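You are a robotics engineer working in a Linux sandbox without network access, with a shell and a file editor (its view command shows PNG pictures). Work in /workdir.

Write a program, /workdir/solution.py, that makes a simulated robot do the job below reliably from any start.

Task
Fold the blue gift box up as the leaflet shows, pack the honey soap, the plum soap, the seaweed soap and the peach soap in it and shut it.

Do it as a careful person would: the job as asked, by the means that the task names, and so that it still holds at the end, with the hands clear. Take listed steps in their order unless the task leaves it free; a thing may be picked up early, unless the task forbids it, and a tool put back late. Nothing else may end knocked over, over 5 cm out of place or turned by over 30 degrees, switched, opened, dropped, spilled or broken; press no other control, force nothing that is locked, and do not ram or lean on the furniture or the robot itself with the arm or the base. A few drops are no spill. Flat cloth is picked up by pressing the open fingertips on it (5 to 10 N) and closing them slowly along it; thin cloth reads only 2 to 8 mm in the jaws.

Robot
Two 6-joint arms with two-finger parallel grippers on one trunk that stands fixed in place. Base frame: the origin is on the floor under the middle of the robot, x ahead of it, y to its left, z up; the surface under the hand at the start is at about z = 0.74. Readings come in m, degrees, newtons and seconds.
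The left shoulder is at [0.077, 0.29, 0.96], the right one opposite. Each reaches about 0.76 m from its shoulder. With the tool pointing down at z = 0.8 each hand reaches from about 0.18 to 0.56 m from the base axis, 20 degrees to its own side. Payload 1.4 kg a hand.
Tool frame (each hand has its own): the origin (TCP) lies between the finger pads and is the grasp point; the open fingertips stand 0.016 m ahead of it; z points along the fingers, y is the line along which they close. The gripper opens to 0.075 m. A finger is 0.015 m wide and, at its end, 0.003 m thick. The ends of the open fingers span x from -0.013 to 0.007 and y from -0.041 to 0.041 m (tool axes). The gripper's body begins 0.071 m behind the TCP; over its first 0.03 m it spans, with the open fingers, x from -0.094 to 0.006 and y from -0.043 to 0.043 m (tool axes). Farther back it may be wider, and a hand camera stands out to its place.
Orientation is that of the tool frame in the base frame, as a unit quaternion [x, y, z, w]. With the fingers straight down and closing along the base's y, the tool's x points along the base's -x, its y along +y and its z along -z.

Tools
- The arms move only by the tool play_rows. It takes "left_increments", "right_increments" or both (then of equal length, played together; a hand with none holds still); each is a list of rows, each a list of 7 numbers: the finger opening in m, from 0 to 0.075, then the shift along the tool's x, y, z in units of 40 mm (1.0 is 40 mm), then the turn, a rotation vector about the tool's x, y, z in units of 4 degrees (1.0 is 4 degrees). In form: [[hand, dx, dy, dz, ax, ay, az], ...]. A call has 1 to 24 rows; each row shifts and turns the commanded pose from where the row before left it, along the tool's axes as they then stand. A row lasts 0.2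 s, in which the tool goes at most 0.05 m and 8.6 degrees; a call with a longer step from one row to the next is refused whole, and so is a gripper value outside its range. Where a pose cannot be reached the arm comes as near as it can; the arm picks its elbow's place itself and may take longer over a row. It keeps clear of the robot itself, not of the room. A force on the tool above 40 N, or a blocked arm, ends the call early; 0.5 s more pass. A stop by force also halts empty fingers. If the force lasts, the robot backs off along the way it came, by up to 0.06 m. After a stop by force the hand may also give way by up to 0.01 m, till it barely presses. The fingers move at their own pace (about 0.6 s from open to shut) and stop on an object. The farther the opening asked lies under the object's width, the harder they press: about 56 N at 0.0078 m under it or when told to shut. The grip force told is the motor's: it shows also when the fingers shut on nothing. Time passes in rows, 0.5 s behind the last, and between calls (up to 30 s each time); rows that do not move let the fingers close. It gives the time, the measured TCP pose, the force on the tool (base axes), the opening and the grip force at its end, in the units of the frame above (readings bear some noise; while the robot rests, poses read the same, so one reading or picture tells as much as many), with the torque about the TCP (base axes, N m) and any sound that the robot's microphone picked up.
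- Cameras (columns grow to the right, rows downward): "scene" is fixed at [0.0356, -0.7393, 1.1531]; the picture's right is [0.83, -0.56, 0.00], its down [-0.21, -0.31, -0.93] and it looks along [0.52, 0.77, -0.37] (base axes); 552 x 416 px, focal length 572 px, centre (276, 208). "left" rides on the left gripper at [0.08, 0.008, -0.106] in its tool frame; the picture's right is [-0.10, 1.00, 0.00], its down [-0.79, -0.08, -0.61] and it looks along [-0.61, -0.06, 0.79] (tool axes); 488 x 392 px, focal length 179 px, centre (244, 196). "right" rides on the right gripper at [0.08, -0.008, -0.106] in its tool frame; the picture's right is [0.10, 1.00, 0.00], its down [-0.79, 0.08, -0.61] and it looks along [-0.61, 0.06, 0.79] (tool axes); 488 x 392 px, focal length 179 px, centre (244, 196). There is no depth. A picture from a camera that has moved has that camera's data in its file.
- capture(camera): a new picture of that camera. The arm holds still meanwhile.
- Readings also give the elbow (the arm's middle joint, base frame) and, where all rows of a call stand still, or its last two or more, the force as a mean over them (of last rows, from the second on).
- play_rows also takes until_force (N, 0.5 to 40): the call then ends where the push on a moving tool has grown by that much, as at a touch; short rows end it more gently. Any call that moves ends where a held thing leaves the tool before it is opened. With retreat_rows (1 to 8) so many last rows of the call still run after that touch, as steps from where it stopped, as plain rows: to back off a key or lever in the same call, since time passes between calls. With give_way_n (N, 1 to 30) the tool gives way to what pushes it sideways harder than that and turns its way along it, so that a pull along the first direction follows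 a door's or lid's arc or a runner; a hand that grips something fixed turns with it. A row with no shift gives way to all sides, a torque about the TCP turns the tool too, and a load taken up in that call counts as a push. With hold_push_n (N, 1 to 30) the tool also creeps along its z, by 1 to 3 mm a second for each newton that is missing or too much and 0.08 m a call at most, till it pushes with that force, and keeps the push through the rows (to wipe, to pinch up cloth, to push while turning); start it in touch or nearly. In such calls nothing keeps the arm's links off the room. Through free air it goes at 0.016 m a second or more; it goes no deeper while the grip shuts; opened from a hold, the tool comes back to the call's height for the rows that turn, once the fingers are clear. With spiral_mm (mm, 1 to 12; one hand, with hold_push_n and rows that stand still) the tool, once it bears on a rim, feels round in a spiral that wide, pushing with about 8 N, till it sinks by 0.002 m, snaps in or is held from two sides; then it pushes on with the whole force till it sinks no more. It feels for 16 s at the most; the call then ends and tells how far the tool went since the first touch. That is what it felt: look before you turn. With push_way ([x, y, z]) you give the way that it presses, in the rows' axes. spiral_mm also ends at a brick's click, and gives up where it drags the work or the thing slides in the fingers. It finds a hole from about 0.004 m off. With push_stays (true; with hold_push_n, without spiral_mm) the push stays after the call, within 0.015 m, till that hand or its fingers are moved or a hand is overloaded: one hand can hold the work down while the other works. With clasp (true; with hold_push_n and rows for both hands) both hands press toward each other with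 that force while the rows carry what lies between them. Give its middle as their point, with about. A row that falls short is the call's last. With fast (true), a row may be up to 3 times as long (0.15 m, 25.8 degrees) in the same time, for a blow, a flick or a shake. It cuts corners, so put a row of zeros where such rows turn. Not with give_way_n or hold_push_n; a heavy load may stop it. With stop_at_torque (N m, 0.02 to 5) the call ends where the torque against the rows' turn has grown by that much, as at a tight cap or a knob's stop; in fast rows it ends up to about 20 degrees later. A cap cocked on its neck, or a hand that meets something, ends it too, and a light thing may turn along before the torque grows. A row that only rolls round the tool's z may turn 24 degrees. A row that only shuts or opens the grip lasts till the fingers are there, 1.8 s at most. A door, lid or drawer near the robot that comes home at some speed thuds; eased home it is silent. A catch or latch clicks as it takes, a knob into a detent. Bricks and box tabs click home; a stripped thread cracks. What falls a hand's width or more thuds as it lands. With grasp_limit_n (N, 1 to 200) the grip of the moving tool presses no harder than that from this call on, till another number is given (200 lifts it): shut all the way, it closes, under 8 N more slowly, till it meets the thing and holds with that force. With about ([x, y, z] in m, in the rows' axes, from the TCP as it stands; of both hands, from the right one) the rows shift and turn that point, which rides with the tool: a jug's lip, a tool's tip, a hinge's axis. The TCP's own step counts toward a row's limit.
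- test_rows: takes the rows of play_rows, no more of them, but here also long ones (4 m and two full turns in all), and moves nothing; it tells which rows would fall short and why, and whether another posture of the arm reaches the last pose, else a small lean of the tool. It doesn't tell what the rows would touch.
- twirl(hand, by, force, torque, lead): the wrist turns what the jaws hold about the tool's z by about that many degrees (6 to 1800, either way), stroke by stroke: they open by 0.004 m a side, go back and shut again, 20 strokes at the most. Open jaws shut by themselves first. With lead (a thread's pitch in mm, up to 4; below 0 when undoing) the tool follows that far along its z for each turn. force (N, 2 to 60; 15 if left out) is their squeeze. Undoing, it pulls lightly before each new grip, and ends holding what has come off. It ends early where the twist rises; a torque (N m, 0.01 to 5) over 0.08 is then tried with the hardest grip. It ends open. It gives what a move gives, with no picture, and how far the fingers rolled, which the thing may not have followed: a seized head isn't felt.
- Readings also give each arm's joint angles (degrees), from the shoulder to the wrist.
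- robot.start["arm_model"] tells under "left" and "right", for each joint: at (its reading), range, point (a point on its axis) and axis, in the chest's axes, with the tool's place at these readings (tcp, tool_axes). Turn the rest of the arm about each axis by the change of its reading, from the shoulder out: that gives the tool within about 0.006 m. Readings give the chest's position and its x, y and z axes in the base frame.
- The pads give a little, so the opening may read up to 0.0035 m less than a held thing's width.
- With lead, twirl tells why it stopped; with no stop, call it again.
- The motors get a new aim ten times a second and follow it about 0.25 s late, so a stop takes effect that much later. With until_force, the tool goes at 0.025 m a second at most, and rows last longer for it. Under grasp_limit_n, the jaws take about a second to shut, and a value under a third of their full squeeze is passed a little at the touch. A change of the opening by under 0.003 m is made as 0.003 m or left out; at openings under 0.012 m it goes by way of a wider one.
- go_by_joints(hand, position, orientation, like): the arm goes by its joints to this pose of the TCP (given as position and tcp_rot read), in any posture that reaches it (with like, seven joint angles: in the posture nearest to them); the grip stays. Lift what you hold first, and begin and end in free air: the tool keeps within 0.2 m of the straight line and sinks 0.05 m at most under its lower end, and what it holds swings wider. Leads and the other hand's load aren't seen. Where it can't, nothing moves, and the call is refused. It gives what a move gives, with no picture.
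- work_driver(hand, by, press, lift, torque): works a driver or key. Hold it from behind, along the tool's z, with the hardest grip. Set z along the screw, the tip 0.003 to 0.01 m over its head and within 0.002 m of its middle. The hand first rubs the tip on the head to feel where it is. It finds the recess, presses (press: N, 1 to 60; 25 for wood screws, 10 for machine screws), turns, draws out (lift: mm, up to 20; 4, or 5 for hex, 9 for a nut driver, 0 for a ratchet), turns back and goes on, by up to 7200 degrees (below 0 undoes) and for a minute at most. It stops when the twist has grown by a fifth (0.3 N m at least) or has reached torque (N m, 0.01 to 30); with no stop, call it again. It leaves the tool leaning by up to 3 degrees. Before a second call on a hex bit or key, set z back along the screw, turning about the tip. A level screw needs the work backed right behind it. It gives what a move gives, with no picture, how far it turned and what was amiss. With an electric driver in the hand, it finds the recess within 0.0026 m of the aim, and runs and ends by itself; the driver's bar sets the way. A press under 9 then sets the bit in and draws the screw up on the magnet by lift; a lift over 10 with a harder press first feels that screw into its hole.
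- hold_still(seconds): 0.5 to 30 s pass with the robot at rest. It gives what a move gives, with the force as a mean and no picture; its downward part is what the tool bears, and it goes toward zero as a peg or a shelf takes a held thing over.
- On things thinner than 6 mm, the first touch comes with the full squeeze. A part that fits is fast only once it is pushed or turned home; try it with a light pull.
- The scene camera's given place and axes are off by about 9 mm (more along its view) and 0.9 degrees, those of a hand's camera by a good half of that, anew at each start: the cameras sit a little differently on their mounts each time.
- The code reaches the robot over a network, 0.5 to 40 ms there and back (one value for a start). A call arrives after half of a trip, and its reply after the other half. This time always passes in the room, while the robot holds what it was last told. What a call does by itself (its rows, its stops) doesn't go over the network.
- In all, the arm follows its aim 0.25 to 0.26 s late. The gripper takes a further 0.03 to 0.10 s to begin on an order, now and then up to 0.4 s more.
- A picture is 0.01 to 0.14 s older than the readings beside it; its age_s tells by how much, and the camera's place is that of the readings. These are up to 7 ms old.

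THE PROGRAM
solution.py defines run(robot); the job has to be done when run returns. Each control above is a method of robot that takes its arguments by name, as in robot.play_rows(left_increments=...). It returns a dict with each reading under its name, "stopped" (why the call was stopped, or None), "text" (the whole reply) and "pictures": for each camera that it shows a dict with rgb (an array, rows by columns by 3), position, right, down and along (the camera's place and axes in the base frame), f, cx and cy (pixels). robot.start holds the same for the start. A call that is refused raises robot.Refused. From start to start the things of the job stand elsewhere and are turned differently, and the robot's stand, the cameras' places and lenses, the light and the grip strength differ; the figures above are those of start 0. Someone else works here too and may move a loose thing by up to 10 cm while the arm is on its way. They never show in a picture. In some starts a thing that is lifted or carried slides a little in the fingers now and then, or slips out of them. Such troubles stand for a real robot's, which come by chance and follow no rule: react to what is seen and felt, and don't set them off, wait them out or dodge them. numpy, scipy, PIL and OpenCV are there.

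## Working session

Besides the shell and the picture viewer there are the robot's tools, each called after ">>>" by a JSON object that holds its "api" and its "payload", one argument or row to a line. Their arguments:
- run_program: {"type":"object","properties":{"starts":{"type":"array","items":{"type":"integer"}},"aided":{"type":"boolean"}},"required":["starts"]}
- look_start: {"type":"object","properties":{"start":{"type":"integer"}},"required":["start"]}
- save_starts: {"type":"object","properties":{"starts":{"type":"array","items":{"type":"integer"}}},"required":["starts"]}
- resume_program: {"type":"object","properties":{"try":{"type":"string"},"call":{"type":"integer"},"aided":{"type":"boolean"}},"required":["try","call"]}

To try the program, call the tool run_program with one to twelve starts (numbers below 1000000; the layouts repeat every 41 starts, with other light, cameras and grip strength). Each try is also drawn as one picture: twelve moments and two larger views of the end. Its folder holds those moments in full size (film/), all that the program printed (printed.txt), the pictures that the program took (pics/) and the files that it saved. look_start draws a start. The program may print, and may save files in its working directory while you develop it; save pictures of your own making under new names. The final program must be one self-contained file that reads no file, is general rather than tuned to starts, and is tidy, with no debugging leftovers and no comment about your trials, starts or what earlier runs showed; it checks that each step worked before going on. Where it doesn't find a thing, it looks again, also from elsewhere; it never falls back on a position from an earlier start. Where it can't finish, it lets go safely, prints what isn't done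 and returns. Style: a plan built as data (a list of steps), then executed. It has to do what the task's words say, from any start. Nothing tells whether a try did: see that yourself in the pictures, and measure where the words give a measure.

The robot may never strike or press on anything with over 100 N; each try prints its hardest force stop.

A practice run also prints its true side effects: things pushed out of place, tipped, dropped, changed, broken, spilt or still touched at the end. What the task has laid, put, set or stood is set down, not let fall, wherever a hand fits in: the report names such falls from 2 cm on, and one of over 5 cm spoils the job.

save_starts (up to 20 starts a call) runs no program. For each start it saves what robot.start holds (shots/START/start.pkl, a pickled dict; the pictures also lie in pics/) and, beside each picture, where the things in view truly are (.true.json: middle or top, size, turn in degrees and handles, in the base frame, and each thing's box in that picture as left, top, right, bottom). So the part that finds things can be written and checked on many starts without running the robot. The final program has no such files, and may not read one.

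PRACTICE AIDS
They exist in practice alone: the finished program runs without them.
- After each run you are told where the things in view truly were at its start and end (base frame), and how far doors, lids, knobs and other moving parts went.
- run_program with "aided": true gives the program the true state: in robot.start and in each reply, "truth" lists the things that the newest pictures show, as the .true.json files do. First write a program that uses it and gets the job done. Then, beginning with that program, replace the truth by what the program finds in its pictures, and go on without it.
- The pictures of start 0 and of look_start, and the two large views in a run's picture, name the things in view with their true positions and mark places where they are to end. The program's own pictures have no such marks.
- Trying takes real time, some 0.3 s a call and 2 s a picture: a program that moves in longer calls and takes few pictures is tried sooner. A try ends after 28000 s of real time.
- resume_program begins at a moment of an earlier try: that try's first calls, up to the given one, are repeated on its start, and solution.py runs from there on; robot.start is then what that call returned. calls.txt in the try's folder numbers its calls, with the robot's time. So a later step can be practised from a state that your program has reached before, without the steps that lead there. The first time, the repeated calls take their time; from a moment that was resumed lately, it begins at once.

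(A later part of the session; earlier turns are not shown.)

>>> {"api": "run_program", "payload": {
  "starts": [37,38,35,31,3317,3359,3304,3297],
  "aided": true
}}

```text
start 37: the program ran to its end; ended at 127 s after 110 calls; force stops 0; side effects: none; picture: runs/118_start37/film.png
truly, at the start (base frame, m): blue gift box middle [0.411, 0.054, 0.75], turned 6.0 degrees; honey soap middle [0.225, 0.357, 0.758], turned -22.0 degrees; blue gift box inside top [0.411, 0.058, 0.751], turned 6.0 degrees; plum soap middle [0.493, -0.205, 0.758], turned 55.0 degrees; seaweed soap middle [0.396, 0.416, 0.758], turned -74.0 degrees; peach soap middle [0.513, -0.126, 0.758], turned 140.0 degrees; blue gift box left lid wing middle [0.285, 0.215, 0.75], turned to 0.0 degrees (shut 90.0, open 0.0); blue gift box lid middle [0.395, 0.224, 0.75], turned to 0.0 degrees (shut 90.0, open 0.0); blue gift box back wall middle [0.403, 0.14, 0.75], turned to -0.0 degrees (shut 90.0, open 0.0); blue gift box left back ear middle [0.285, 0.127, 0.75], turned to 0.0 degrees (shut 90.0, open 0.0); blue gift box tuck flap middle [0.387, 0.306, 0.75], turned to 0.0 degrees (shut 90.0, open 0.0); gift box work board middle [0.428, 0.14, 0.744], turned -90.0 degrees; blue gift box left outer wall middle [0.286, 0.042, 0.75], turned to -0.0 degrees (shut 90.0, open 0.0); blue gift box right lid wing middle [0.504, 0.236, 0.75], turned to 0.0 degrees (shut 90.0, open 0.0); blue gift box left wall top middle [0.253, 0.039, 0.75], turned to -0.0 degrees (shut 90.0, open 0.0); blue gift box right back ear middle [0.52, 0.15, 0.75], turned to 0.0 degrees (shut 90.0, open 0.0)
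truly, at the end (base frame, m): blue gift box middle [0.389, 0.001, 0.75], turned -90.0 degrees; honey soap middle [0.225, 0.357, 0.758], turned -22.0 degrees; blue gift box inside top [0.393, 0.001, 0.751], turned -90.0 degrees; plum soap middle [0.475, -0.327, 0.749], turned 71.0 degrees; seaweed soap middle [0.396, 0.416, 0.758], turned -74.0 degrees; peach soap middle [0.382, -0.345, 0.749], turned -179.0 degrees; blue gift box right wall top middle [0.39, -0.157, 0.75], turned to 0.1 degrees (shut 90.0, open 0.0); blue gift box right outer wall middle [0.39, -0.125, 0.75], turned to -0.0 degrees (shut 90.0, open 0.0); blue gift box left wall top middle [0.388, 0.16, 0.75], turned to 0.2 degrees (shut 90.0, open 0.0); blue gift box left outer wall middle [0.388, 0.127, 0.75], turned to -0.0 degrees (shut 90.0, open 0.0); gift box work board middle [0.428, 0.14, 0.744], turned -90.0 degrees; blue gift box right inner wall middle [0.391, -0.189, 0.75], turned to 0.0 degrees (shut 90.0, open 0.0); blue gift box left inner wall middle [0.388, 0.192, 0.75], turned to 0.0 degrees (shut 90.0, open 0.0); blue gift box right front ear middle [0.306, -0.117, 0.75], turned to 0.0 degrees (shut 90.0, open 0.0); blue gift box left back ear middle [0.473, 0.12, 0.75], turned to 0.0 degrees (shut 90.0, open 0.0); blue gift box right back ear middle [0.475, -0.116, 0.75], turned to 0.1 degrees (shut 90.0, open 0.0)
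truly, parts that move: blue gift box left lid wing turns from 90 (shut) to 0 (open) degrees: 0 at the start, 0 to 0.6 on the way, 0.2 at the end; blue gift box lid turns from 90 (shut) to 0 (open) degrees: 0 at the start, 0 to 0.1 on the way, 0.1 at the end; blue gift box back wall turns from 90 (shut) to 0 (open) degrees: -0 at the start, -0.1 to -0 on the way, -0.1 at the end; blue gift box left back ear turns from 90 (shut) to 0 (open) degrees: 0 at the start, 0 to 0.1 on the way, 0 at the end; blue gift box tuck flap turns from 90 (shut) to 0 (open) degrees: 0 at the start, 0 to 0.1 on the way, 0.1 at the end; blue gift box left outer wall turns from 90 (shut) to 0 (open) degrees: -0 at the start, -0 to -0 on the way, -0 at the end; blue gift box right lid wing turns from 90 (shut) to 0 (open) degrees: 0 at the start, 0 to 0 on the way, 0 at the end; blue gift box left wall top turns from 90 (shut) to 0 (open) degrees: -0 at the start, -0 to 0.2 on the way, 0.2 at the end

start 38: the program ran to its end; ended at 167 s after 144 calls; force stops 1, the hardest at 44 N; side effects: none; picture: runs/118_start38/film.png
truly, at the start (base frame, m): blue gift box middle [0.516, -0.036, 0.75], turned 72.0 degrees; honey soap middle [0.354, 0.314, 0.758], turned 145.0 degrees; blue gift box inside top [0.512, -0.035, 0.751], turned 72.0 degrees; plum soap middle [0.567, -0.367, 0.758], turned 111.0 degrees; seaweed soap middle [0.447, 0.334, 0.758], turned 34.0 degrees; peach soap middle [0.388, -0.335, 0.758], turned 106.0 degrees; blue gift box tuck flap middle [0.276, 0.043, 0.75], turned to -0.0 degrees (shut 90.0, open 0.0); blue gift box right lid wing middle [0.387, 0.123, 0.75], turned to 0.0 degrees (shut 90.0, open 0.0); blue gift box lid middle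 [0.354, 0.018, 0.75], turned to 0.0 degrees (shut 90.0, open 0.0); blue gift box right back ear middle [0.473, 0.103, 0.75], turned to 0.0 degrees (shut 90.0, open 0.0); blue gift box left lid wing middle [0.318, -0.086, 0.75], turned to 0.0 degrees (shut 90.0, open 0.0); blue gift box back wall middle [0.434, -0.009, 0.75], turned to -0.0 degrees (shut 90.0, open 0.0); blue gift box left back ear middle [0.399, -0.122, 0.75], turned to 0.0 degrees (shut 90.0, open 0.0); blue gift box left wall top middle [0.466, -0.186, 0.75], turned to -0.0 degrees (shut 90.0, open 0.0); blue gift box left inner wall middle [0.456, -0.217, 0.75], turned to -0.0 degrees (shut 90.0, open 0.0); blue gift box left outer wall middle [0.476, -0.156, 0.75], turned to 0.0 degrees (shut 90.0, open 0.0)
truly, at the end (base frame, m): blue gift box middle [0.391, 0.007, 0.75], turned -90.0 degrees; honey soap middle [0.385, 0.406, 0.749], turned 180.0 degrees; blue gift box inside top [0.395, 0.006, 0.751], turned -90.0 degrees; plum soap middle [0.567, -0.367, 0.758], turned 111.0 degrees; seaweed soap middle [0.519, 0.295, 0.758], turned 21.0 degrees; peach soap middle [0.388, -0.335, 0.758], turned 106.0 degrees; blue gift box left back ear middle [0.476, 0.124, 0.75], turned to -0.0 degrees (shut 90.0, open 0.0); blue gift box right front ear middle [0.306, -0.111, 0.75], turned to -0.0 degrees (shut 90.0, open 0.0); blue gift box left lid wing middle [0.564, 0.116, 0.75], turned to 0.2 degrees (shut 90.0, open 0.0); blue gift box left outer wall middle [0.392, 0.132, 0.75], turned to 0.0 degrees (shut 90.0, open 0.0); blue gift box left wall top middle [0.392, 0.165, 0.75], turned to -0.2 degrees (shut 90.0, open 0.0); blue gift box right outer wall middle [0.39, -0.119, 0.75], turned to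 0.0 degrees (shut 90.0, open 0.0); blue gift box right wall top middle [0.39, -0.152, 0.75], turned to 0.0 degrees (shut 90.0, open 0.0); blue gift box left inner wall middle [0.392, 0.197, 0.75], turned to 0.2 degrees (shut 90.0, open 0.0); blue gift box back wall middle [0.477, 0.006, 0.75], turned to -0.0 degrees (shut 90.0, open 0.0); blue gift box front wall middle [0.305, 0.007, 0.75], turned to 0.0 degrees (shut 90.0, open 0.0)
truly, parts that move: blue gift box tuck flap turns from 90 (shut) to 0 (open) degrees: -0 at the start, -0 to 0.1 on the way, 0.1 at the end; blue gift box right lid wing turns from 90 (shut) to 0 (open) degrees: 0 at the start, -0.1 to 0.1 on the way, 0.1 at the end; blue gift box lid turns from 90 (shut) to 0 (open) degrees: 0 at the start, 0 to 0.1 on the way, 0 at the end; blue gift box right back ear turns from 90 (shut) to 0 (open) degrees: 0 at the start, 0 to 0.1 on the way, 0.1 at the end; blue gift box left lid wing turns from 90 (shut) to 0 (open) degrees: 0 at the start, 0 to 0.2 on the way, 0.2 at the end; blue gift box back wall turns from 90 (shut) to 0 (open) degrees: -0 at the start, -0.2 to -0 on the way, -0 at the end; blue gift box left back ear turns from 90 (shut) to 0 (open) degrees: 0 at the start, 0 to 0.1 on the way, -0 at the end; blue gift box left wall top turns from 90 (shut) to 0 (open) degrees: -0 at the start, -0.2 to 0.3 on the way, -0.2 at the end

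start 35: the program ran to its end; ended at 150 s after 129 calls; force stops 0; side effects: none; picture: runs/118_start35/film.png
truly, at the start (base frame, m): blue gift box middle [0.418, 0.096, 0.75], turned 175.0 degrees; honey soap middle [0.37, 0.335, 0.758], turned 73.0 degrees; blue gift box inside top [0.418, 0.092, 0.751], turned 175.0 degrees; plum soap middle [0.341, -0.342, 0.758], turned 104.0 degrees; seaweed soap middle [0.442, 0.257, 0.758], turned -164.0 degrees; peach soap middle [0.346, -0.228, 0.758], turned 157.0 degrees; blue gift box right front ear middle [0.308, 0.191, 0.75], turned to -0.0 degrees (shut 90.0, open 0.0); blue gift box right lid wing middle [0.293, -0.066, 0.75], turned to 0.0 degrees (shut 90.0, open 0.0); blue gift box front wall middle [0.426, 0.181, 0.75], turned to 0.0 degrees (shut 90.0, open 0.0); blue gift box right outer wall middle [0.293, 0.107, 0.75], turned to 0.0 degrees (shut 90.0, open 0.0); blue gift box tuck flap middle [0.395, -0.156, 0.75], turned to 0.0 degrees (shut 90.0, open 0.0); blue gift box lid middle [0.403, -0.074, 0.75], turned to 0.0 degrees (shut 90.0, open 0.0); blue gift box right wall top middle [0.26, 0.11, 0.75], turned to -0.0 degrees (shut 90.0, open 0.0); blue gift box right inner wall middle [0.229, 0.113, 0.75], turned to -0.0 degrees (shut 90.0, open 0.0); blue gift box right back ear middle [0.293, 0.023, 0.75], turned to 0.0 degrees (shut 90.0, open 0.0); blue gift box back wall middle [0.41, 0.01, 0.75], turned to -0.0 degrees (shut 90.0, open 0.0)
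truly, at the end (base frame, m): blue gift box middle [0.38, -0.002, 0.75], turned -92.0 degrees; honey soap middle [0.37, 0.335, 0.758], turned 73.0 degrees; blue gift box inside top [0.384, -0.002, 0.751], turned -92.0 degrees; plum soap middle [0.458, -0.307, 0.758], turned 90.0 degrees; seaweed soap middle [0.468, 0.331, 0.758], turned -160.0 degrees; peach soap middle [0.293, -0.306, 0.758], turned 160.0 degrees; blue gift box right wall top middle [0.375, -0.16, 0.75], turned to 0.2 degrees (shut 90.0, open 0.0); blue gift box left outer wall middle [0.385, 0.124, 0.75], turned to -0.0 degrees (shut 90.0, open 0.0); blue gift box right outer wall middle [0.376, -0.128, 0.75], turned to -0.0 degrees (shut 90.0, open 0.0); blue gift box left wall top middle [0.386, 0.156, 0.75], turned to 0.1 degrees (shut 90.0, open 0.0); blue gift box right inner wall middle [0.374, -0.192, 0.75], turned to 0.0 degrees (shut 90.0, open 0.0); blue gift box left front ear middle [0.3, 0.119, 0.75], turned to 0.0 degrees (shut 90.0, open 0.0); blue gift box left inner wall middle [0.387, 0.188, 0.75], turned to 0.0 degrees (shut 90.0, open 0.0); blue gift box right front ear middle [0.292, -0.117, 0.75], turned to 0.1 degrees (shut 90.0, open 0.0); blue gift box right back ear middle [0.46, -0.123, 0.75], turned to 0.0 degrees (shut 90.0, open 0.0); blue gift box left back ear middle [0.469, 0.113, 0.75], turned to 0.1 degrees (shut 90.0, open 0.0)
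truly, parts that move: blue gift box right front ear turns from 90 (shut) to 0 (open) degrees: -0 at the start, -0 to 0.1 on the way, 0.1 at the end; blue gift box right lid wing turns from 90 (shut) to 0 (open) degrees: 0 at the start, 0 to 0.6 on the way, 0.6 at the end; blue gift box front wall turns from 90 (shut) to 0 (open) degrees: 0 at the start, 0 to 0.1 on the way, 0 at the end; blue gift box right outer wall turns from 90 (shut) to 0 (open) degrees: 0 at the start, 0 to 0 on the way, -0 at the end; blue gift box tuck flap turns from 90 (shut) to 0 (open) degrees: 0 at the start, 0 to 0.1 on the way, 0.1 at the end; blue gift box lid turns from 90 (shut) to 0 (open) degrees: 0 at the start, 0 to 0.1 on the way, 0 at the end; blue gift box right wall top turns from 90 (shut) to 0 (open) degrees: -0 at the start, -0 to 0.2 on the way, 0.2 at the end; blue gift box right inner wall turns from 90 (shut) to 0 (open) degrees: -0 at the start, -0 to -0 on the way, 0 at the end

start 31: the program ran to its end; ended at 102 s after 103 calls; force stops 0; side effects: none; picture: runs/118_start31/film.png
truly, at the start (base frame, m): blue gift box middle [0.41, 0.145, 0.75], turned -161.0 degrees; honey soap middle [0.43, 0.366, 0.758], turned 156.0 degrees; blue gift box inside top [0.411, 0.141, 0.751], turned -161.0 degrees; plum soap middle [0.282, -0.288, 0.758], turned -115.0 degrees; seaweed soap middle [0.289, 0.483, 0.758], turned -178.0 degrees; peach soap middle [0.459, -0.273, 0.758], turned 87.0 degrees; blue gift box front wall middle [0.381, 0.226, 0.75], turned to 0.0 degrees (shut 90.0, open 0.0); blue gift box left front ear middle [0.493, 0.264, 0.75], turned to -0.0 degrees (shut 90.0, open 0.0); blue gift box right front ear middle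 [0.27, 0.185, 0.75], turned to -0.0 degrees (shut 90.0, open 0.0); blue gift box left outer wall middle [0.529, 0.187, 0.75], turned to 0.0 degrees (shut 90.0, open 0.0); blue gift box right outer wall middle [0.291, 0.103, 0.75], turned to 0.0 degrees (shut 90.0, open 0.0); blue gift box left wall top middle [0.559, 0.198, 0.75], turned to -0.0 degrees (shut 90.0, open 0.0); gift box work board middle [0.428, 0.09, 0.744], turned -90.0 degrees; blue gift box right wall top middle [0.261, 0.093, 0.75], turned to -0.0 degrees (shut 90.0, open 0.0); blue gift box left inner wall middle [0.589, 0.208, 0.75], turned to -0.0 degrees (shut 90.0, open 0.0); blue gift box back wall middle [0.439, 0.064, 0.75], turned to -0.0 degrees (shut 90.0, open 0.0)
truly, at the end (base frame, m): blue gift box middle [0.39, 0.004, 0.75], turned -89.0 degrees; honey soap middle [0.43, 0.366, 0.758], turned 156.0 degrees; blue gift box inside top [0.394, 0.004, 0.751], turned -89.0 degrees; plum soap middle [0.282, -0.288, 0.758], turned -115.0 degrees; seaweed soap middle [0.289, 0.483, 0.758], turned -178.0 degrees; peach soap middle [0.435, -0.375, 0.749], turned 92.0 degrees; blue gift box right outer wall middle [0.392, -0.122, 0.75], turned to -0.0 degrees (shut 90.0, open 0.0); blue gift box right wall top middle [0.393, -0.154, 0.75], turned to 0.1 degrees (shut 90.0, open 0.0); blue gift box left wall top middle [0.386, 0.162, 0.75], turned to 0.2 degrees (shut 90.0, open 0.0); blue gift box left outer wall middle [0.387, 0.13, 0.75], turned to -0.0 degrees (shut 90.0, open 0.0); blue gift box left inner wall middle [0.386, 0.194, 0.75], turned to 0.0 degrees (shut 90.0, open 0.0); blue gift box right inner wall middle [0.394, -0.186, 0.75], turned to 0.0 degrees (shut 90.0, open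 0.0); blue gift box right front ear middle [0.308, -0.116, 0.75], turned to 0.1 degrees (shut 90.0, open 0.0); blue gift box left front ear middle [0.303, 0.12, 0.75], turned to 0.1 degrees (shut 90.0, open 0.0); gift box work board middle [0.428, 0.09, 0.744], turned -90.0 degrees; blue gift box right back ear middle [0.476, -0.112, 0.75], turned to 0.0 degrees (shut 90.0, open 0.0)
truly, parts that move: blue gift box front wall turns from 90 (shut) to 0 (open) degrees: 0 at the start, 0 to 0 on the way, 0 at the end; blue gift box left front ear turns from 90 (shut) to 0 (open) degrees: -0 at the start, -0 to 0.1 on the way, 0.1 at the end; blue gift box right front ear turns from 90 (shut) to 0 (open) degrees: -0 at the start, -0 to 0.1 on the way, 0.1 at the end; blue gift box left outer wall turns from 90 (shut) to 0 (open) degrees: 0 at the start, 0 to 0 on the way, -0 at the end; blue gift box right outer wall turns from 90 (shut) to 0 (open) degrees: 0 at the start, 0 to 0 on the way, -0 at the end; blue gift box left wall top turns from 90 (shut) to 0 (open) degrees: -0 at the start, -0 to 0.2 on the way, 0.2 at the end; blue gift box right wall top turns from 90 (shut) to 0 (open) degrees: -0 at the start, -0 to 0.1 on the way, 0.1 at the end; blue gift box left inner wall turns from 90 (shut) to 0 (open) degrees: -0 at the start, -0 to -0 on the way, 0 at the end

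start 3317: the program ran to its end; ended at 128 s after 114 calls; force stops 0; side effects: none; picture: runs/118_start3317/film.png
truly, at the start (base frame, m): blue gift box middle [0.411, 0.054, 0.75], turned 6.0 degrees; honey soap middle [0.225, 0.357, 0.758], turned -22.0 degrees; blue gift box inside top [0.411, 0.058, 0.751], turned 6.0 degrees; plum soap middle [0.493, -0.205, 0.758], turned 55.0 degrees; seaweed soap middle [0.396, 0.416, 0.758], turned -74.0 degrees; peach soap middle [0.513, -0.126, 0.758], turned 140.0 degrees; blue gift box left lid wing middle [0.285, 0.215, 0.75], turned to 0.0 degrees (shut 90.0, open 0.0); blue gift box left front ear middle [0.302, -0.041, 0.75], turned to -0.0 degrees (shut 90.0, open 0.0); blue gift box lid middle [0.395, 0.224, 0.75], turned to 0.0 degrees (shut 90.0, open 0.0); blue gift box tuck flap middle [0.387, 0.306, 0.75], turned to 0.0 degrees (shut 90.0, open 0.0); blue gift box left wall top middle [0.253, 0.039, 0.75], turned to -0.0 degrees (shut 90.0, open 0.0); blue gift box left outer wall middle [0.286, 0.042, 0.75], turned to -0.0 degrees (shut 90.0, open 0.0); blue gift box left back ear middle [0.285, 0.127, 0.75], turned to 0.0 degrees (shut 90.0, open 0.0); blue gift box left inner wall middle [0.222, 0.036, 0.75], turned to -0.0 degrees (shut 90.0, open 0.0); blue gift box back wall middle [0.403, 0.14, 0.75], turned to -0.0 degrees (shut 90.0, open 0.0); blue gift box front wall middle [0.419, -0.031, 0.75], turned to 0.0 degrees (shut 90.0, open 0.0)
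truly, at the end (base frame, m): blue gift box middle [0.39, 0.001, 0.75], turned -89.0 degrees; honey soap middle [0.225, 0.357, 0.758], turned -22.0 degrees; blue gift box inside top [0.394, 0.002, 0.751], turned -89.0 degrees; plum soap middle [0.475, -0.329, 0.749], turned 71.0 degrees; seaweed soap middle [0.396, 0.416, 0.758], turned -74.0 degrees; peach soap middle [0.383, -0.35, 0.749], turned -179.0 degrees; blue gift box left wall top middle [0.386, 0.16, 0.75], turned to 0.2 degrees (shut 90.0, open 0.0); blue gift box left outer wall middle [0.386, 0.127, 0.75], turned to -0.0 degrees (shut 90.0, open 0.0); blue gift box left inner wall middle [0.385, 0.192, 0.75], turned to 0.0 degrees (shut 90.0, open 0.0); blue gift box right outer wall middle [0.393, -0.124, 0.75], turned to -0.0 degrees (shut 90.0, open 0.0); blue gift box right wall top middle [0.394, -0.157, 0.75], turned to 0.1 degrees (shut 90.0, open 0.0); gift box work board middle [0.428, 0.14, 0.744], turned -90.0 degrees; blue gift box right front ear middle [0.308, -0.119, 0.75], turned to 0.0 degrees (shut 90.0, open 0.0); blue gift box right inner wall middle [0.394, -0.189, 0.75], turned to 0.0 degrees (shut 90.0, open 0.0); blue gift box left back ear middle [0.471, 0.122, 0.75], turned to 0.0 degrees (shut 90.0, open 0.0); blue gift box left front ear middle [0.302, 0.117, 0.75], turned to 0.1 degrees (shut 90.0, open 0.0)
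truly, parts that move: blue gift box left lid wing turns from 90 (shut) to 0 (open) degrees: 0 at the start, 0 to 0.1 on the way, 0.1 at the end; blue gift box left front ear turns from 90 (shut) to 0 (open) degrees: -0 at the start, -0 to 0.1 on the way, 0.1 at the end; blue gift box lid turns from 90 (shut) to 0 (open) degrees: 0 at the start, 0 to 0.1 on the way, 0 at the end; blue gift box tuck flap turns from 90 (shut) to 0 (open) degrees: 0 at the start, 0 to 0 on the way, 0 at the end; blue gift box left wall top turns from 90 (shut) to 0 (open) degrees: -0 at the start, -0 to 0.2 on the way, 0.2 at the end; blue gift box left outer wall turns from 90 (shut) to 0 (open) degrees: -0 at the start, -0 to -0 on the way, -0 at the end; blue gift box left back ear turns from 90 (shut) to 0 (open) degrees: 0 at the start, 0 to 0.1 on the way, 0 at the end; blue gift box left inner wall turns from 90 (shut) to 0 (open) degrees: -0 at the start, -0 to -0 on the way, 0 at the end

start 3359: the program ran to its end; ended at 170 s after 151 calls; force stops 0; side effects: none; picture: runs/118_start3359/film.png
truly, at the start (base frame, m): blue gift box middle [0.516, -0.036, 0.75], turned 72.0 degrees; honey soap middle [0.354, 0.314, 0.758], turned 146.0 degrees; blue gift box inside top [0.512, -0.035, 0.751], turned 72.0 degrees; plum soap middle [0.567, -0.367, 0.758], turned 111.0 degrees; seaweed soap middle [0.447, 0.334, 0.758], turned 34.0 degrees; peach soap middle [0.388, -0.335, 0.758], turned 106.0 degrees; blue gift box left lid wing middle [0.318, -0.086, 0.75], turned to 0.0 degrees (shut 90.0, open 0.0); blue gift box left back ear middle [0.399, -0.121, 0.75], turned to 0.0 degrees (shut 90.0, open 0.0); blue gift box right lid wing middle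 [0.387, 0.123, 0.75], turned to 0.0 degrees (shut 90.0, open 0.0); blue gift box tuck flap middle [0.276, 0.043, 0.75], turned to -0.0 degrees (shut 90.0, open 0.0); blue gift box lid middle [0.354, 0.018, 0.75], turned to 0.0 degrees (shut 90.0, open 0.0); blue gift box left wall top middle [0.466, -0.186, 0.75], turned to -0.0 degrees (shut 90.0, open 0.0); blue gift box left inner wall middle [0.456, -0.216, 0.75], turned to -0.0 degrees (shut 90.0, open 0.0); blue gift box left outer wall middle [0.477, -0.155, 0.75], turned to 0.0 degrees (shut 90.0, open 0.0); blue gift box right back ear middle [0.473, 0.103, 0.75], turned to 0.0 degrees (shut 90.0, open 0.0); blue gift box back wall middle [0.434, -0.009, 0.75], turned to -0.0 degrees (shut 90.0, open 0.0)
truly, at the end (base frame, m): blue gift box middle [0.388, 0.005, 0.75], turned -87.0 degrees; honey soap middle [0.386, 0.407, 0.749], turned -180.0 degrees; blue gift box inside top [0.392, 0.006, 0.751], turned -87.0 degrees; plum soap middle [0.567, -0.367, 0.758], turned 111.0 degrees; seaweed soap middle [0.522, 0.305, 0.758], turned 22.0 degrees; peach soap middle [0.388, -0.335, 0.758], turned 106.0 degrees; blue gift box left wall top middle [0.38, 0.164, 0.75], turned to 0.2 degrees (shut 90.0, open 0.0); blue gift box left outer wall middle [0.382, 0.131, 0.75], turned to -0.0 degrees (shut 90.0, open 0.0); blue gift box left inner wall middle [0.379, 0.195, 0.75], turned to 0.2 degrees (shut 90.0, open 0.0); blue gift box right outer wall middle [0.395, -0.12, 0.75], turned to -0.0 degrees (shut 90.0, open 0.0); blue gift box right wall top middle [0.396, -0.153, 0.75], turned to 0.1 degrees (shut 90.0, open 0.0); blue gift box right front ear middle [0.31, -0.117, 0.75], turned to 0.0 degrees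 (shut 90.0, open 0.0); blue gift box right inner wall middle [0.398, -0.184, 0.75], turned to 0.0 degrees (shut 90.0, open 0.0); blue gift box left back ear middle [0.467, 0.128, 0.75], turned to 0.0 degrees (shut 90.0, open 0.0); blue gift box left front ear middle [0.298, 0.119, 0.75], turned to 0.1 degrees (shut 90.0, open 0.0); blue gift box right back ear middle [0.479, -0.108, 0.75], turned to 0.1 degrees (shut 90.0, open 0.0)
truly, parts that move: blue gift box left lid wing turns from 90 (shut) to 0 (open) degrees: 0 at the start, 0 to 0.2 on the way, 0 at the end; blue gift box left back ear turns from 90 (shut) to 0 (open) degrees: 0 at the start, 0 to 0.1 on the way, 0 at the end; blue gift box right lid wing turns from 90 (shut) to 0 (open) degrees: 0 at the start, 0 to 0.2 on the way, 0.2 at the end; blue gift box tuck flap turns from 90 (shut) to 0 (open) degrees: -0 at the start, -0 to 0.1 on the way, 0.1 at the end; blue gift box lid turns from 90 (shut) to 0 (open) degrees: 0 at the start, 0 to 0.1 on the way, 0.1 at the end; blue gift box left wall top turns from 90 (shut) to 0 (open) degrees: -0 at the start, -0.2 to 0.2 on the way, 0.2 at the end; blue gift box left inner wall turns from 90 (shut) to 0 (open) degrees: -0 at the start, -0 to 0.3 on the way, 0.2 at the end; blue gift box left outer wall turns from 90 (shut) to 0 (open) degrees: 0 at the start, 0 to 0 on the way, -0 at the end

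start 3304: the program ran to its end; ended at 182 s after 155 calls; force stops 0; side effects: none; picture: runs/118_start3304/film.png
truly, at the start (base frame, m): blue gift box middle [0.524, -0.014, 0.75], turned 123.0 degrees; honey soap middle [0.386, 0.278, 0.758], turned 123.0 degrees; blue gift box inside top [0.521, -0.016, 0.751], turned 123.0 degrees; plum soap middle [0.533, -0.289, 0.758], turned -158.0 degrees; seaweed soap middle [0.313, 0.306, 0.758], turned -55.0 degrees; peach soap middle [0.461, -0.408, 0.758], turned 64.0 degrees; blue gift box tuck flap middle [0.311, -0.15, 0.75], turned to 0.0 degrees (shut 90.0, open 0.0); blue gift box right back ear middle [0.389, 0.04, 0.75], turned to 0.0 degrees (shut 90.0, open 0.0); blue gift box right inner wall middle [0.421, 0.146, 0.75], turned to -0.0 degrees (shut 90.0, open 0.0); blue gift box right lid wing middle [0.32, -0.014, 0.75], turned to 0.0 degrees (shut 90.0, open 0.0); blue gift box lid middle [0.38, -0.106, 0.75], turned to 0.0 degrees (shut 90.0, open 0.0); blue gift box right wall top middle [0.438, 0.119, 0.75], turned to -0.0 degrees (shut 90.0, open 0.0); blue gift box right outer wall middle [0.456, 0.092, 0.75], turned to 0.0 degrees (shut 90.0, open 0.0); blue gift box left lid wing middle [0.438, -0.199, 0.75], turned to 0.0 degrees (shut 90.0, open 0.0); blue gift box back wall middle [0.452, -0.06, 0.75], turned to -0.0 degrees (shut 90.0, open 0.0); gift box work board middle [0.478, -0.06, 0.744], turned -90.0 degrees
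truly, at the end (base frame, m): blue gift box middle [0.377, 0.001, 0.75], turned -92.0 degrees; honey soap middle [0.455, 0.32, 0.758], turned 111.0 degrees; blue gift box inside top [0.381, 0.001, 0.751], turned -92.0 degrees; plum soap middle [0.389, -0.345, 0.758], turned -179.0 degrees; seaweed soap middle [0.41, 0.403, 0.749], turned -69.0 degrees; peach soap middle [0.461, -0.408, 0.758], turned 64.0 degrees; blue gift box left wall top middle [0.382, 0.159, 0.75], turned to 0.1 degrees (shut 90.0, open 0.0); blue gift box right wall top middle [0.373, -0.157, 0.75], turned to 0.2 degrees (shut 90.0, open 0.0); blue gift box left outer wall middle [0.381, 0.127, 0.75], turned to -0.0 degrees (shut 90.0, open 0.0); blue gift box right outer wall middle [0.374, -0.125, 0.75], turned to -0.0 degrees (shut 90.0, open 0.0); blue gift box right back ear middle [0.459, -0.119, 0.75], turned to 0.0 degrees (shut 90.0, open 0.0); blue gift box right inner wall middle [0.372, -0.189, 0.75], turned to 0.3 degrees (shut 90.0, open 0.0); blue gift box left inner wall middle [0.383, 0.191, 0.75], turned to 0.0 degrees (shut 90.0, open 0.0); blue gift box left front ear middle [0.296, 0.122, 0.75], turned to 0.0 degrees (shut 90.0, open 0.0); gift box work board middle [0.478, -0.06, 0.744], turned -90.0 degrees; blue gift box left back ear middle [0.465, 0.117, 0.75], turned to 0.1 degrees (shut 90.0, open 0.0)
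truly, parts that move: blue gift box tuck flap turns from 90 (shut) to 0 (open) degrees: 0 at the start, 0 to 0.1 on the way, 0.1 at the end; blue gift box right back ear turns from 90 (shut) to 0 (open) degrees: 0 at the start, 0 to 0.1 on the way, 0 at the end; blue gift box right inner wall turns from 90 (shut) to 0 (open) degrees: -0 at the start, -0 to 0.4 on the way, 0.3 at the end; blue gift box right lid wing turns from 90 (shut) to 0 (open) degrees: 0 at the start, 0 to 0.1 on the way, 0 at the end; blue gift box lid turns from 90 (shut) to 0 (open) degrees: 0 at the start, 0 to 0.1 on the way, 0.1 at the end; blue gift box right wall top turns from 90 (shut) to 0 (open) degrees: -0 at the start, -0.3 to 0.2 on the way, 0.2 at the end; blue gift box right outer wall turns from 90 (shut) to 0 (open) degrees: 0 at the start, 0 to 0 on the way, -0 at the end; blue gift box left lid wing turns from 90 (shut) to 0 (open) degrees: 0 at the start, 0 to 0.1 on the way, 0.1 at the end

start 3297: the program ran to its end; ended at 162 s after 140 calls; force stops 0; side effects: none; picture: runs/118_start3297/film.png
truly, at the start (base frame, m): blue gift box middle [0.502, -0.038, 0.75], turned 20.0 degrees; honey soap middle [0.567, 0.369, 0.758], turned -115.0 degrees; blue gift box inside top [0.501, -0.034, 0.751], turned 20.0 degrees; plum soap middle [0.6, -0.207, 0.758], turned 172.0 degrees; seaweed soap middle [0.343, 0.292, 0.758], turned 86.0 degrees; peach soap middle [0.366, -0.249, 0.758], turned -121.0 degrees; blue gift box left inner wall middle [0.323, -0.103, 0.75], turned to -0.0 degrees (shut 90.0, open 0.0); blue gift box left wall top middle [0.353, -0.092, 0.75], turned to -0.0 degrees (shut 90.0, open 0.0); blue gift box left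 outer wall middle [0.384, -0.081, 0.75], turned to 0.0 degrees (shut 90.0, open 0.0); blue gift box left back ear middle [0.362, 0.001, 0.75], turned to 0.0 degrees (shut 90.0, open 0.0); blue gift box left front ear middle [0.42, -0.158, 0.75], turned to -0.0 degrees (shut 90.0, open 0.0); blue gift box left lid wing middle [0.339, 0.086, 0.75], turned to 0.0 degrees (shut 90.0, open 0.0); blue gift box back wall middle [0.472, 0.043, 0.75], turned to -0.0 degrees (shut 90.0, open 0.0); blue gift box front wall middle [0.531, -0.118, 0.75], turned to 0.0 degrees (shut 90.0, open 0.0); gift box work board middle [0.528, -0.01, 0.744], turned -90.0 degrees; blue gift box tuck flap middle [0.415, 0.199, 0.75], turned to 0.0 degrees (shut 90.0, open 0.0)
truly, at the end (base frame, m): blue gift box middle [0.383, -0.009, 0.75], turned -91.0 degrees; honey soap middle [0.567, 0.369, 0.758], turned -115.0 degrees; blue gift box inside top [0.387, -0.009, 0.751], turned -91.0 degrees; plum soap middle [0.453, -0.31, 0.758], turned 179.0 degrees; seaweed soap middle [0.428, 0.339, 0.758], turned 91.0 degrees; peach soap middle [0.373, -0.356, 0.758], turned -111.0 degrees; blue gift box left wall top middle [0.385, 0.15, 0.75], turned to 0.1 degrees (shut 90.0, open 0.0); blue gift box left outer wall middle [0.385, 0.117, 0.75], turned to -0.0 degrees (shut 90.0, open 0.0); blue gift box left inner wall middle [0.386, 0.181, 0.75], turned to -0.0 degrees (shut 90.0, open 0.0); blue gift box right outer wall middle [0.382, -0.135, 0.75], turned to -0.0 degrees (shut 90.0, open 0.0); blue gift box right wall top middle [0.381, -0.167, 0.75], turned to 0.1 degrees (shut 90.0, open 0.0); blue gift box right inner wall middle [0.381, -0.199, 0.75], turned to -0.0 degrees (shut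 90.0, open 0.0); blue gift box right front ear middle [0.297, -0.126, 0.75], turned to 0.0 degrees (shut 90.0, open 0.0); blue gift box left back ear middle [0.469, 0.108, 0.75], turned to 0.0 degrees (shut 90.0, open 0.0); blue gift box left front ear middle [0.3, 0.11, 0.75], turned to 0.1 degrees (shut 90.0, open 0.0); blue gift box right back ear middle [0.466, -0.128, 0.75], turned to 0.1 degrees (shut 90.0, open 0.0)
truly, parts that move: blue gift box left inner wall turns from 90 (shut) to 0 (open) degrees: -0 at the start, -0 to -0 on the way, -0 at the end; blue gift box left wall top turns from 90 (shut) to 0 (open) degrees: -0 at the start, -0 to 0.1 on the way, 0.1 at the end; blue gift box left outer wall turns from 90 (shut) to 0 (open) degrees: 0 at the start, 0 to 0 on the way, -0 at the end; blue gift box left back ear turns from 90 (shut) to 0 (open) degrees: 0 at the start, 0 to 0.1 on the way, 0 at the end; blue gift box left front ear turns from 90 (shut) to 0 (open) degrees: -0 at the start, -0 to 0.1 on the way, 0.1 at the end; blue gift box left lid wing turns from 90 (shut) to 0 (open) degrees: 0 at the start, 0 to 0.1 on the way, 0 at the end; blue gift box back wall turns from 90 (shut) to 0 (open) degrees: -0 at the start, -0.2 to -0 on the way, -0 at the end; blue gift box front wall turns from 90 (shut) to 0 (open) degrees: 0 at the start, 0 to 0.1 on the way, 0 at the end
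```

```bash
cd /workdir; dev/S 118; for d in runs/118*; do echo $d; awk '/^STEP/{k=$2} k==3' $d/log.txt | grep 'L#' | sed -E 's/.*(drag|slide):[0-9]+ \(([^)]*)\).*/\1(\2)/; s/drag//; s/slide/S/' | tr '\n' ' '; echo; done; grep -B4 -A4 -i 'limit' runs/118_start38/log.txt | cut -c1-190
```

```text
== 118_start31 3x10:
    
    3:DONE 4 t102
== 118_start3297 3x11:
    
    3:DONE 4 t162
== 118_start3304 3x14:
    
    3:DONE 4 t181
== 118_start3317 3x9:
    
    3:DONE 4 t128
== 118_start3359 3x16:
    
    3:DONE 4 t170
== 118_start35 3x9:
    
    3:DONE 4 t150
== 118_start37 3x8:
    
    3:DONE 4 t126
== 118_start38 3x14:
    3:STOP 
    3:DONE 4 t167
runs/118_start31
(382 60 -38.6) (378 55 -32.5) (396 63 -31.8) S(397 65 -31.2) (379 -4 -3.5) (378 4 -0.3) (386 -12 0.8) S(387 -10 0.9) (380 1 0.1) S(381 -1 -0.0) 
runs/118_start3297
(479 -43 94.3) S(482 -41 94.3) (422 -36 61.1) S(424 -35 61.1) (390 -14 21.7) (390 -11 16.0) S(392 -10 15.5) (386 -2 6.2) (386 -0 3.2) (385 -0 0.6) S(386 -0 0.6) 
runs/118_start3304
(507 -5 -118.9) S(511 -5 -118.7) (470 24 -94.5) S(475 21 -94.4) (418 27 -62.6) S(419 28 -62.5) (384 13 -20.7) (385 5 -13.8) (389 12 -15.3) S(390 10 -15.4) (375 0 -9.4) (380 -1 -2.9) (382 -0 -2.0) S(383 -1 -2.0) 
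runs/118_start3317
(380 23 65.7) S(386 21 65.9) (373 0 26.3) (371 4 19.3) (370 -2 22.9) S(373 -1 22.9) (372 -0 5.2) (370 0 0.5) S(373 -2 0.6) 
runs/118_start3359
(472 -56 131.5) S(474 -58 131.4) (471 -60 113.9) S(472 -62 113.9) (451 -68 100.1) S(456 -68 99.8) (403 -58 67.0) S(404 -60 67.0) (373 -29 28.7) (381 -16 20.5) (390 -33 23.8) S(391 -30 23.8) (382 -4 7.4) (380 -2 3.8) (381 -0 2.4) S(382 -2 2.2) 
runs/118_start35
(385 64 -62.6) S(387 67 -62.6) (372 20 -23.9) (374 17 -16.9) (392 22 -18.1) S(396 24 -17.0) (386 2 -4.9) (385 0 -2.2) S(386 1 -2.2) 
runs/118_start37
(381 21 62.9) S(384 20 63.3) (343 6 26.0) S(348 4 26.1) (362 -0 7.5) (367 1 1.7) (374 -1 0.5) S(375 -1 0.0) 
runs/118_start38
(470 -44 133.9) S(472 -46 134.0) (466 -46 116.0) S(469 -48 116.0) (446 -54 100.5) S(450 -54 100.1) (409 -44 72.5) S(409 -46 72.3) (393 -22 48.6) S(394 -25 48.5) (381 0 6.1) (383 4 -0.8) (384 -1 -0.9) S(385 2 -0.8) 
  m#69 park:1088 r [  7 212 160] e[-1  1 -2] F[0 0 1] g0.0/41.8 
STEP 3 slide #69
  m#70 drag:906 l [ 175 -112   17] e[2 0 3] F[ 0  0 -2] g0.0/0.0 r [  0 126  17] e[0 1 0] F[0 0 0] g0.0/42.4 
  m#71 drag:907 l [ 175 -112    2] e[0 2 1] F[  0   0 -15] g0.0/0.1 r [  0 126   2] e[-2  1  0] F[  1   1 -14] g0.0/42.1 
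   NOTE 72 stopped in row 15 (left hand): the force on the tool passed its limit at 44 N (the readings are from after the stop); the commanded pose is now the me
  m#73 drag:908 l [  76 -173    2] e[16  7  0] F[  5  -1 -10] g0.0/1.2 r [108 120   2] e[-11   9   0] F[ -5   4 -14] g0.0/42.6 
  L#76 t90 drag:911 (470 -44 133.9) [-8.7 -4.4 -0.1] q0.96/447
  m#77 drag:918 l [ 117 -165   32] e[-3  1 -6] F[-1  0  3] g0.0/0.1 r [ 29 129  32] e[-7 -3 -6] F[0 0 3] g0.0/42.7 
  m#78 slide:882 l [ 138 -170  104] e[-2  0 -6] F[-1  0  2] g0.0/0.1 r [ 20 146 105] e[-6 -1 -5] F[ 1 -1  2] g0.0/42.3 
```

```bash
cd /workdir; for s in 38 3359 3304 3297 31; do echo $s; awk '/^STEP/{k=$2} k==3' runs/118_start$s/log.txt | grep -E 'drag:(907|908|917)|L#.*drag' | sed -E 's/ g[0-9.]+\/[0-9.]+//g; s/ +/ /g; s/m#[0-9]+ drag:9//; s/L#.*drag:[0-9]+ (\([^)]*\)).*/=> \1@/' | tr -d '\n' | tr '@' '\n'; done
```

```text
38
 07 l [ 175 -112 2] e[0 2 1] F[ 0 0 -15] r [ 0 126 2] e[-2 1 0] F[ 1 1 -14]  08 l [ 76 -173 2] e[16 7 0] F[ 5 -1 -10] r [108 120 2] e[-11 9 0] F[ -5 4 -14]  => (470 -44 133.9)
 07 l [175 0 2] e[1 2 1] F[ 0 0 -15] r [-80 114 2] e[-5 -2 0] F[ 1 1 -15]  08 l [147 -87 2] e[-10 2 1] F[ 10 1 -17] r [ 33 168 2] e[-2 8 0] F[ -6 3 -12]  => (466 -46 116.0)
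 07 l [175 0 2] e[1 3 1] F[ 0 0 -14] r [-86 0 2] e[-6 0 -1] F[ 1 1 -15]  08 l [135 -93 2] e[-16 3 0] F[ 10 -3 -18] r [-34 106 2] e[-2 3 -2] F[ -8 2 -12]  => (446 -54 100.5)
 07 l [175 112 2] e[2 3 1] F[ 0 0 -15] r [-86 0 2] e[-6 0 0] F[ 1 1 -15]  08 l [221 -12 2] e[-19 2 0] F[ 10 2 -18] r [-40 99 2] e[-9 4 -2] F[ -6 4 -14]  => (409 -44 72.5)
 07 l [ 80 114 2] e[2 3 1] F[ 0 0 -15] r [-86 0 2] e[-5 0 -1] F[ 1 1 -15]  08 l [152 55 2] e[-12 4 1] F[ 10 2 -17] r [-47 87 2] e[-2 5 1] F[ -4 7 -14]  => (393 -22 48.6)
 07 l [ 80 114 2] e[2 3 0] F[ 0 0 -14] r [ -80 -114 2] e[-6 0 -1] F[ 1 1 -15]  08 l [152 39 2] e[14 2 2] F[ 6 -2 -12] r [-125 7 2] e[-9 10 1] F[ -5 4 -13]  => (381 0 6.1)
 17 l [126 95 2] e[ 4 -3 1] F[ 7 -3 -13] r [-103 -87 2] e[-5 8 1] F[ -5 4 -14]  => (383 4 -0.8)
 17 l [116 99 2] e[-3 0 0] F[ 1 -5 -15] r [ -93 -102 2] e[1 2 0] F[ 5 -7 -14]  => (384 -1 -0.9)
3359
 07 l [ 175 -112 2] e[-4 2 1] F[ 1 0 -15] r [ 0 126 2] e[-2 3 -2] F[ 0 0 -13]  08 l [ 77 -174 2] e[-28 6 0] F[ 12 -1 -20] r [108 120 2] e[-10 3 -2] F[ -5 5 -14]  => (472 -56 131.5)
 07 l [175 0 2] e[-5 1 2] F[ 1 0 -16] r [-80 114 2] e[-1 1 -1] F[ 0 0 -13]  08 l [ 140 -100 2] e[-37 -4 1] F[ 13 1 -20] r [ 60 168 2] e[4 5 0] F[ -6 5 -11]  => (471 -60 113.9)
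 07 l [175 0 2] e[-5 1 0] F[ 1 0 -16] r [-86 0 2] e[-3 5 -2] F[ 0 0 -13]  08 l [143 -92 2] e[-48 0 1] F[ 14 -3 -23] r [-29 105 2] e[ 0 4 -3] F[ -8 2 -11]  => (451 -68 100.1)
 07 l [175 112 2] e[-3 3 1] F[ 1 0 -16] r [-86 0 2] e[-2 4 -2] F[ 0 0 -13]  08 l [228 -9 2] e[-29 -2 0] F[ 11 3 -19] r [-34 101 2] e[-11 3 -1] F[ -6 4 -14]  => (403 -58 67.0)
 07 l [ 80 114 2] e[-4 2 2] F[ 1 0 -16] r [ -80 -114 2] e[-2 3 -2] F[ 0 0 -13]  08 l [163 56 2] e[-2 5 1] F[ 9 2 -16] r [-111 7 2] e[-12 4 -3] F[ -6 3 -13]  => (373 -29 28.7)
 17 l [132 99 2] e[3 3 1] F[ 8 1 -14] r [-86 -86 2] e[-5 13 0] F[ -2 5 -11]  => (381 -16 20.5)
 17 l [105 99 2] e[-4 -5 1] F[ 1 -7 -15] r [ -76 -112 2] e[ 6 -7 -1] F[ 5 -4 -13]  => (390 -33 23.8)
 07 l [ 0 126 2] e[-3 0 2] F[ 1 0 -12] r [ 0 -126 2] e[-1 3 -1] F[ 0 0 -9]  08 l [ 57 145 2] e[-5 3 1] F[ 6 3 -12] r [-44 -85 2] e[-2 6 -1] F[-5 2 -9]  => (382 -4 7.4)
 17 l [ 35 134 2] e[-11 -2 1] F[ 8 2 -13] r [ -27 -111 2] e[-2 1 -1] F[-6 1 -9]  => (380 -2 3.8)
 17 l [ 41 134 2] e[-18 -2 1] F[ 9 1 -14] r [ -24 -111 2] e[ 3 0 -1] F[-5 2 -9]  => (381 -0 2.4)
3304
 07 l [ -80 -114 2] e[-4 0 0] F[ 0 0 -15] r [175 0 2] e[-1 0 0] F[ 0 0 -14]  08 l [ 60 -192 2] e[ 1 13 -2] F[ -8 -4 -14] r [140 76 2] e[-3 -9 0] F[ 9 0 -16]  => (507 -5 -118.9)
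 07 l [-86 0 2] e[-5 0 0] F[ 0 0 -15] r [175 0 2] e[-1 1 0] F[ 0 0 -14]  08 l [ -48 -126 2] e[ 1 1 -2] F[ -9 0 -13] r [128 66 2] e[-25 5 -1] F[ 10 4 -19]  => (470 24 -94.5)
 07 l [-86 0 2] e[-4 -1 1] F[ 0 1 -15] r [ 175 -112 2] e[1 1 0] F[ 0 0 -14]  08 l [ -54 -118 2] e[-5 2 0] F[ -7 -4 -15] r [205 -3 2] e[-29 3 -1] F[ 11 0 -19]  => (418 27 -62.6)
 07 l [-80 114 2] e[-4 -1 0] F[ 0 0 -15] r [ 80 -114 2] e[-1 0 0] F[ 0 0 -14]  08 l [-135 -16 2] e[-9 -2 -1] F[ -7 -2 -14] r [141 -55 2] e[12 -1 0] F[ 6 0 -12]  => (384 13 -20.7)
 17 l [-95 89 2] e[-7 -9 1] F[ -5 -4 -14] r [ 123 -100 2] e[4 1 0] F[ 8 0 -13]  => (385 5 -13.8)
 17 l [-79 110 2] e[ 1 -1 1] F[ 6 5 -14] r [ 110 -100 2] e[-4 2 0] F[ 1 5 -15]  => (389 12 -15.3)
 07 l [ 0 126 2] e[-3 0 1] F[ 0 0 -8] r [ 0 -126 2] e[0 0 1] F[ 0 0 -8]  08 l [-36 110 2] e[-1 -3 1] F[-4 0 -8] r [ 31 -133 2] e[13 -6 1] F[ 2 -1 -5]  => (375 0 -9.4)
 17 l [-22 122 2] e[-2 -1 1] F[-5 1 -8] r [ 76 -124 2] e[-1 2 1] F[ 5 0 -8]  => (380 -1 -2.9)
 17 l [-18 126 2] e[ 3 -1 0] F[-3 2 -7] r [ 73 -125 2] e[-14 -1 0] F[ 7 1 -10]  => (382 -0 -2.0)
3297
 07 l [175 0 2] e[-2 -1 -1] F[ 0 0 -14] r [-86 0 2] e[0 2 2] F[ 0 0 -15]  08 l [135 -70 2] e[-37 -1 0] F[ 12 -6 -21] r [-40 124 2] e[10 1 1] F[-10 2 -12]  => (479 -43 94.3)
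 07 l [175 112 2] e[-3 1 -1] F[ 0 -1 -14] r [-86 0 2] e[0 2 2] F[ -1 -1 -15]  08 l [215 5 2] e[-23 1 0] F[ 11 -1 -19] r [-44 121 2] e[0 2 1] F[ -7 4 -14]  => (422 -36 61.1)
 07 l [ 80 114 2] e[-2 0 0] F[ 0 0 -14] r [ -80 -114 2] e[0 1 2] F[ -1 0 -15]  08 l [143 64 2] e[7 6 1] F[ 7 -1 -13] r [-132 20 2] e[-1 4 0] F[ -8 2 -13]  => (390 -14 21.7)
 17 l [116 102 2] e[3 0 1] F[ 8 -2 -14] r [-102 -86 2] e[0 2 0] F[ -8 3 -14]  => (390 -11 16.0)
 07 l [ 0 126 2] e[-3 0 0] F[ 1 0 -8] r [ 0 -126 2] e[0 3 2] F[ 0 0 -8]  08 l [ 30 133 2] e[-4 2 1] F[ 5 1 -9] r [ -38 -110 2] e[5 3 2] F[-6 1 -7]  => (386 -2 6.2)
 17 l [ 22 131 2] e[-3 0 1] F[ 5 0 -9] r [ -24 -118 2] e[5 1 2] F[-6 0 -7]  => (386 -0 3.2)
 17 l [ 22 131 2] e[-2 -1 1] F[ 5 0 -8] r [ -26 -119 2] e[5 0 2] F[-6 0 -8]  => (385 -0 0.6)
31
 07 l [-86 0 2] e[-2 1 -2] F[ 0 0 -12] r [ 80 -114 2] e[-4 2 1] F[ 1 1 -14]  08 l [ 6 -102 2] e[ -7 -12 -1] F[ -2 -5 -11] r [205 -71 2] e[-4 -8 -1] F[ 7 -3 -15]  => (382 60 -38.6)
 17 l [-77 -40 2] e[-3 -5 -1] F[ -3 -6 -12] r [124 -89 2] e[-11 -3 -1] F[ 10 1 -15]  => (378 55 -32.5)
 17 l [-76 -27 2] e[14 8 -1] F[ 5 0 -12] r [123 -81 2] e[-7 -2 0] F[ 9 4 -15]  => (396 63 -31.8)
 07 l [ 0 126 2] e[-3 0 -2] F[ 0 0 -12] r [ 80 -114 2] e[-3 1 -1] F[ 1 0 -12]  08 l [-45 44 2] e[ -5 -15 -2] F[ -4 -3 -10] r [ 147 -120 2] e[ 9 -11 -1] F[ 7 0 -11]  => (379 -4 -3.5)
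 17 l [-16 120 2] e[-5 5 -4] F[ -6 5 -11] r [ 107 -106 2] e[-1 8 0] F[ 6 5 -12]  => (378 4 -0.3)
 17 l [ -8 110 2] e[ 14 -23 -1] F[ 1 -2 -4] r [ 107 -118 2] e[ 4 -12 -1] F[ 5 -3 -12]  => (386 -12 0.8)
 07 l [ 0 126 2] e[-2 -1 -2] F[ 0 0 -5] r [ 0 -126 2] e[-2 2 0] F[ 1 0 -6]  08 l [ -4 136 2] e[ 0 2 -2] F[ 1 4 -5] r [ -8 -116 2] e[-3 6 0] F[ 0 3 -6]  => (380 1 0.1)
```

```bash
cd /workdir; for d in runs/114_start38 runs/114_start35 $(for d in runs/10[0-8]_start*; do n=${d##*start}; case $((n%41)) in 24|17|6|27) echo $d;; esac; done); do s=$(awk '/^STEP/{k=$2} k==3' $d/log.txt | grep 'L#.*slide' | sed -E 's/.*(drag|slide):[0-9]+ \(([^)]*)\).*/(\2)/' | tr '\n' ' '); [ -n "$s" ] && echo ${d##*/} $s; done
```

```text
114_start38 (451 -20 148.6) (452 -29 127.7) (454 -36 110.2) (417 -41 87.6) (381 -27 63.0) (378 -7 14.2) (385 -1 -0.0)
114_start35 (395 69 -62.8) (383 22 -16.7) (387 1 -0.0)
100_start24 (499 -7 -118.0) (448 13 -94.4) (403 8 -70.4) (383 7 -24.7) (380 -0 -2.9)
100_start27 (327 1 -0.5)
102_start1042 (460 -37 81.8) (407 -20 50.4) (391 -5 5.6) (388 -1 1.6)
102_start744 (508 101 -113.4) (452 87 -81.1) (404 41 -40.2) (393 9 -0.1) (385 2 -0.1)
105_start1254 (508 -10 -119.1) (471 15 -92.2) (420 16 -60.6) (390 8 -14.6) (386 1 -1.7)
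105_start1339 (326 1 -2.6) (328 1 -1.7)
105_start1452 (463 -34 91.4) (407 -19 69.7) (382 -11 25.5) (373 -3 13.8) (374 0 7.1) (378 1 4.8) (381 1 3.0)
105_start1482 (521 114 -135.6) (503 100 -110.5) (443 72 -65.9) (401 29 -21.9) (387 2 -1.4)
108_start3184 (329 2 -1.5)
```

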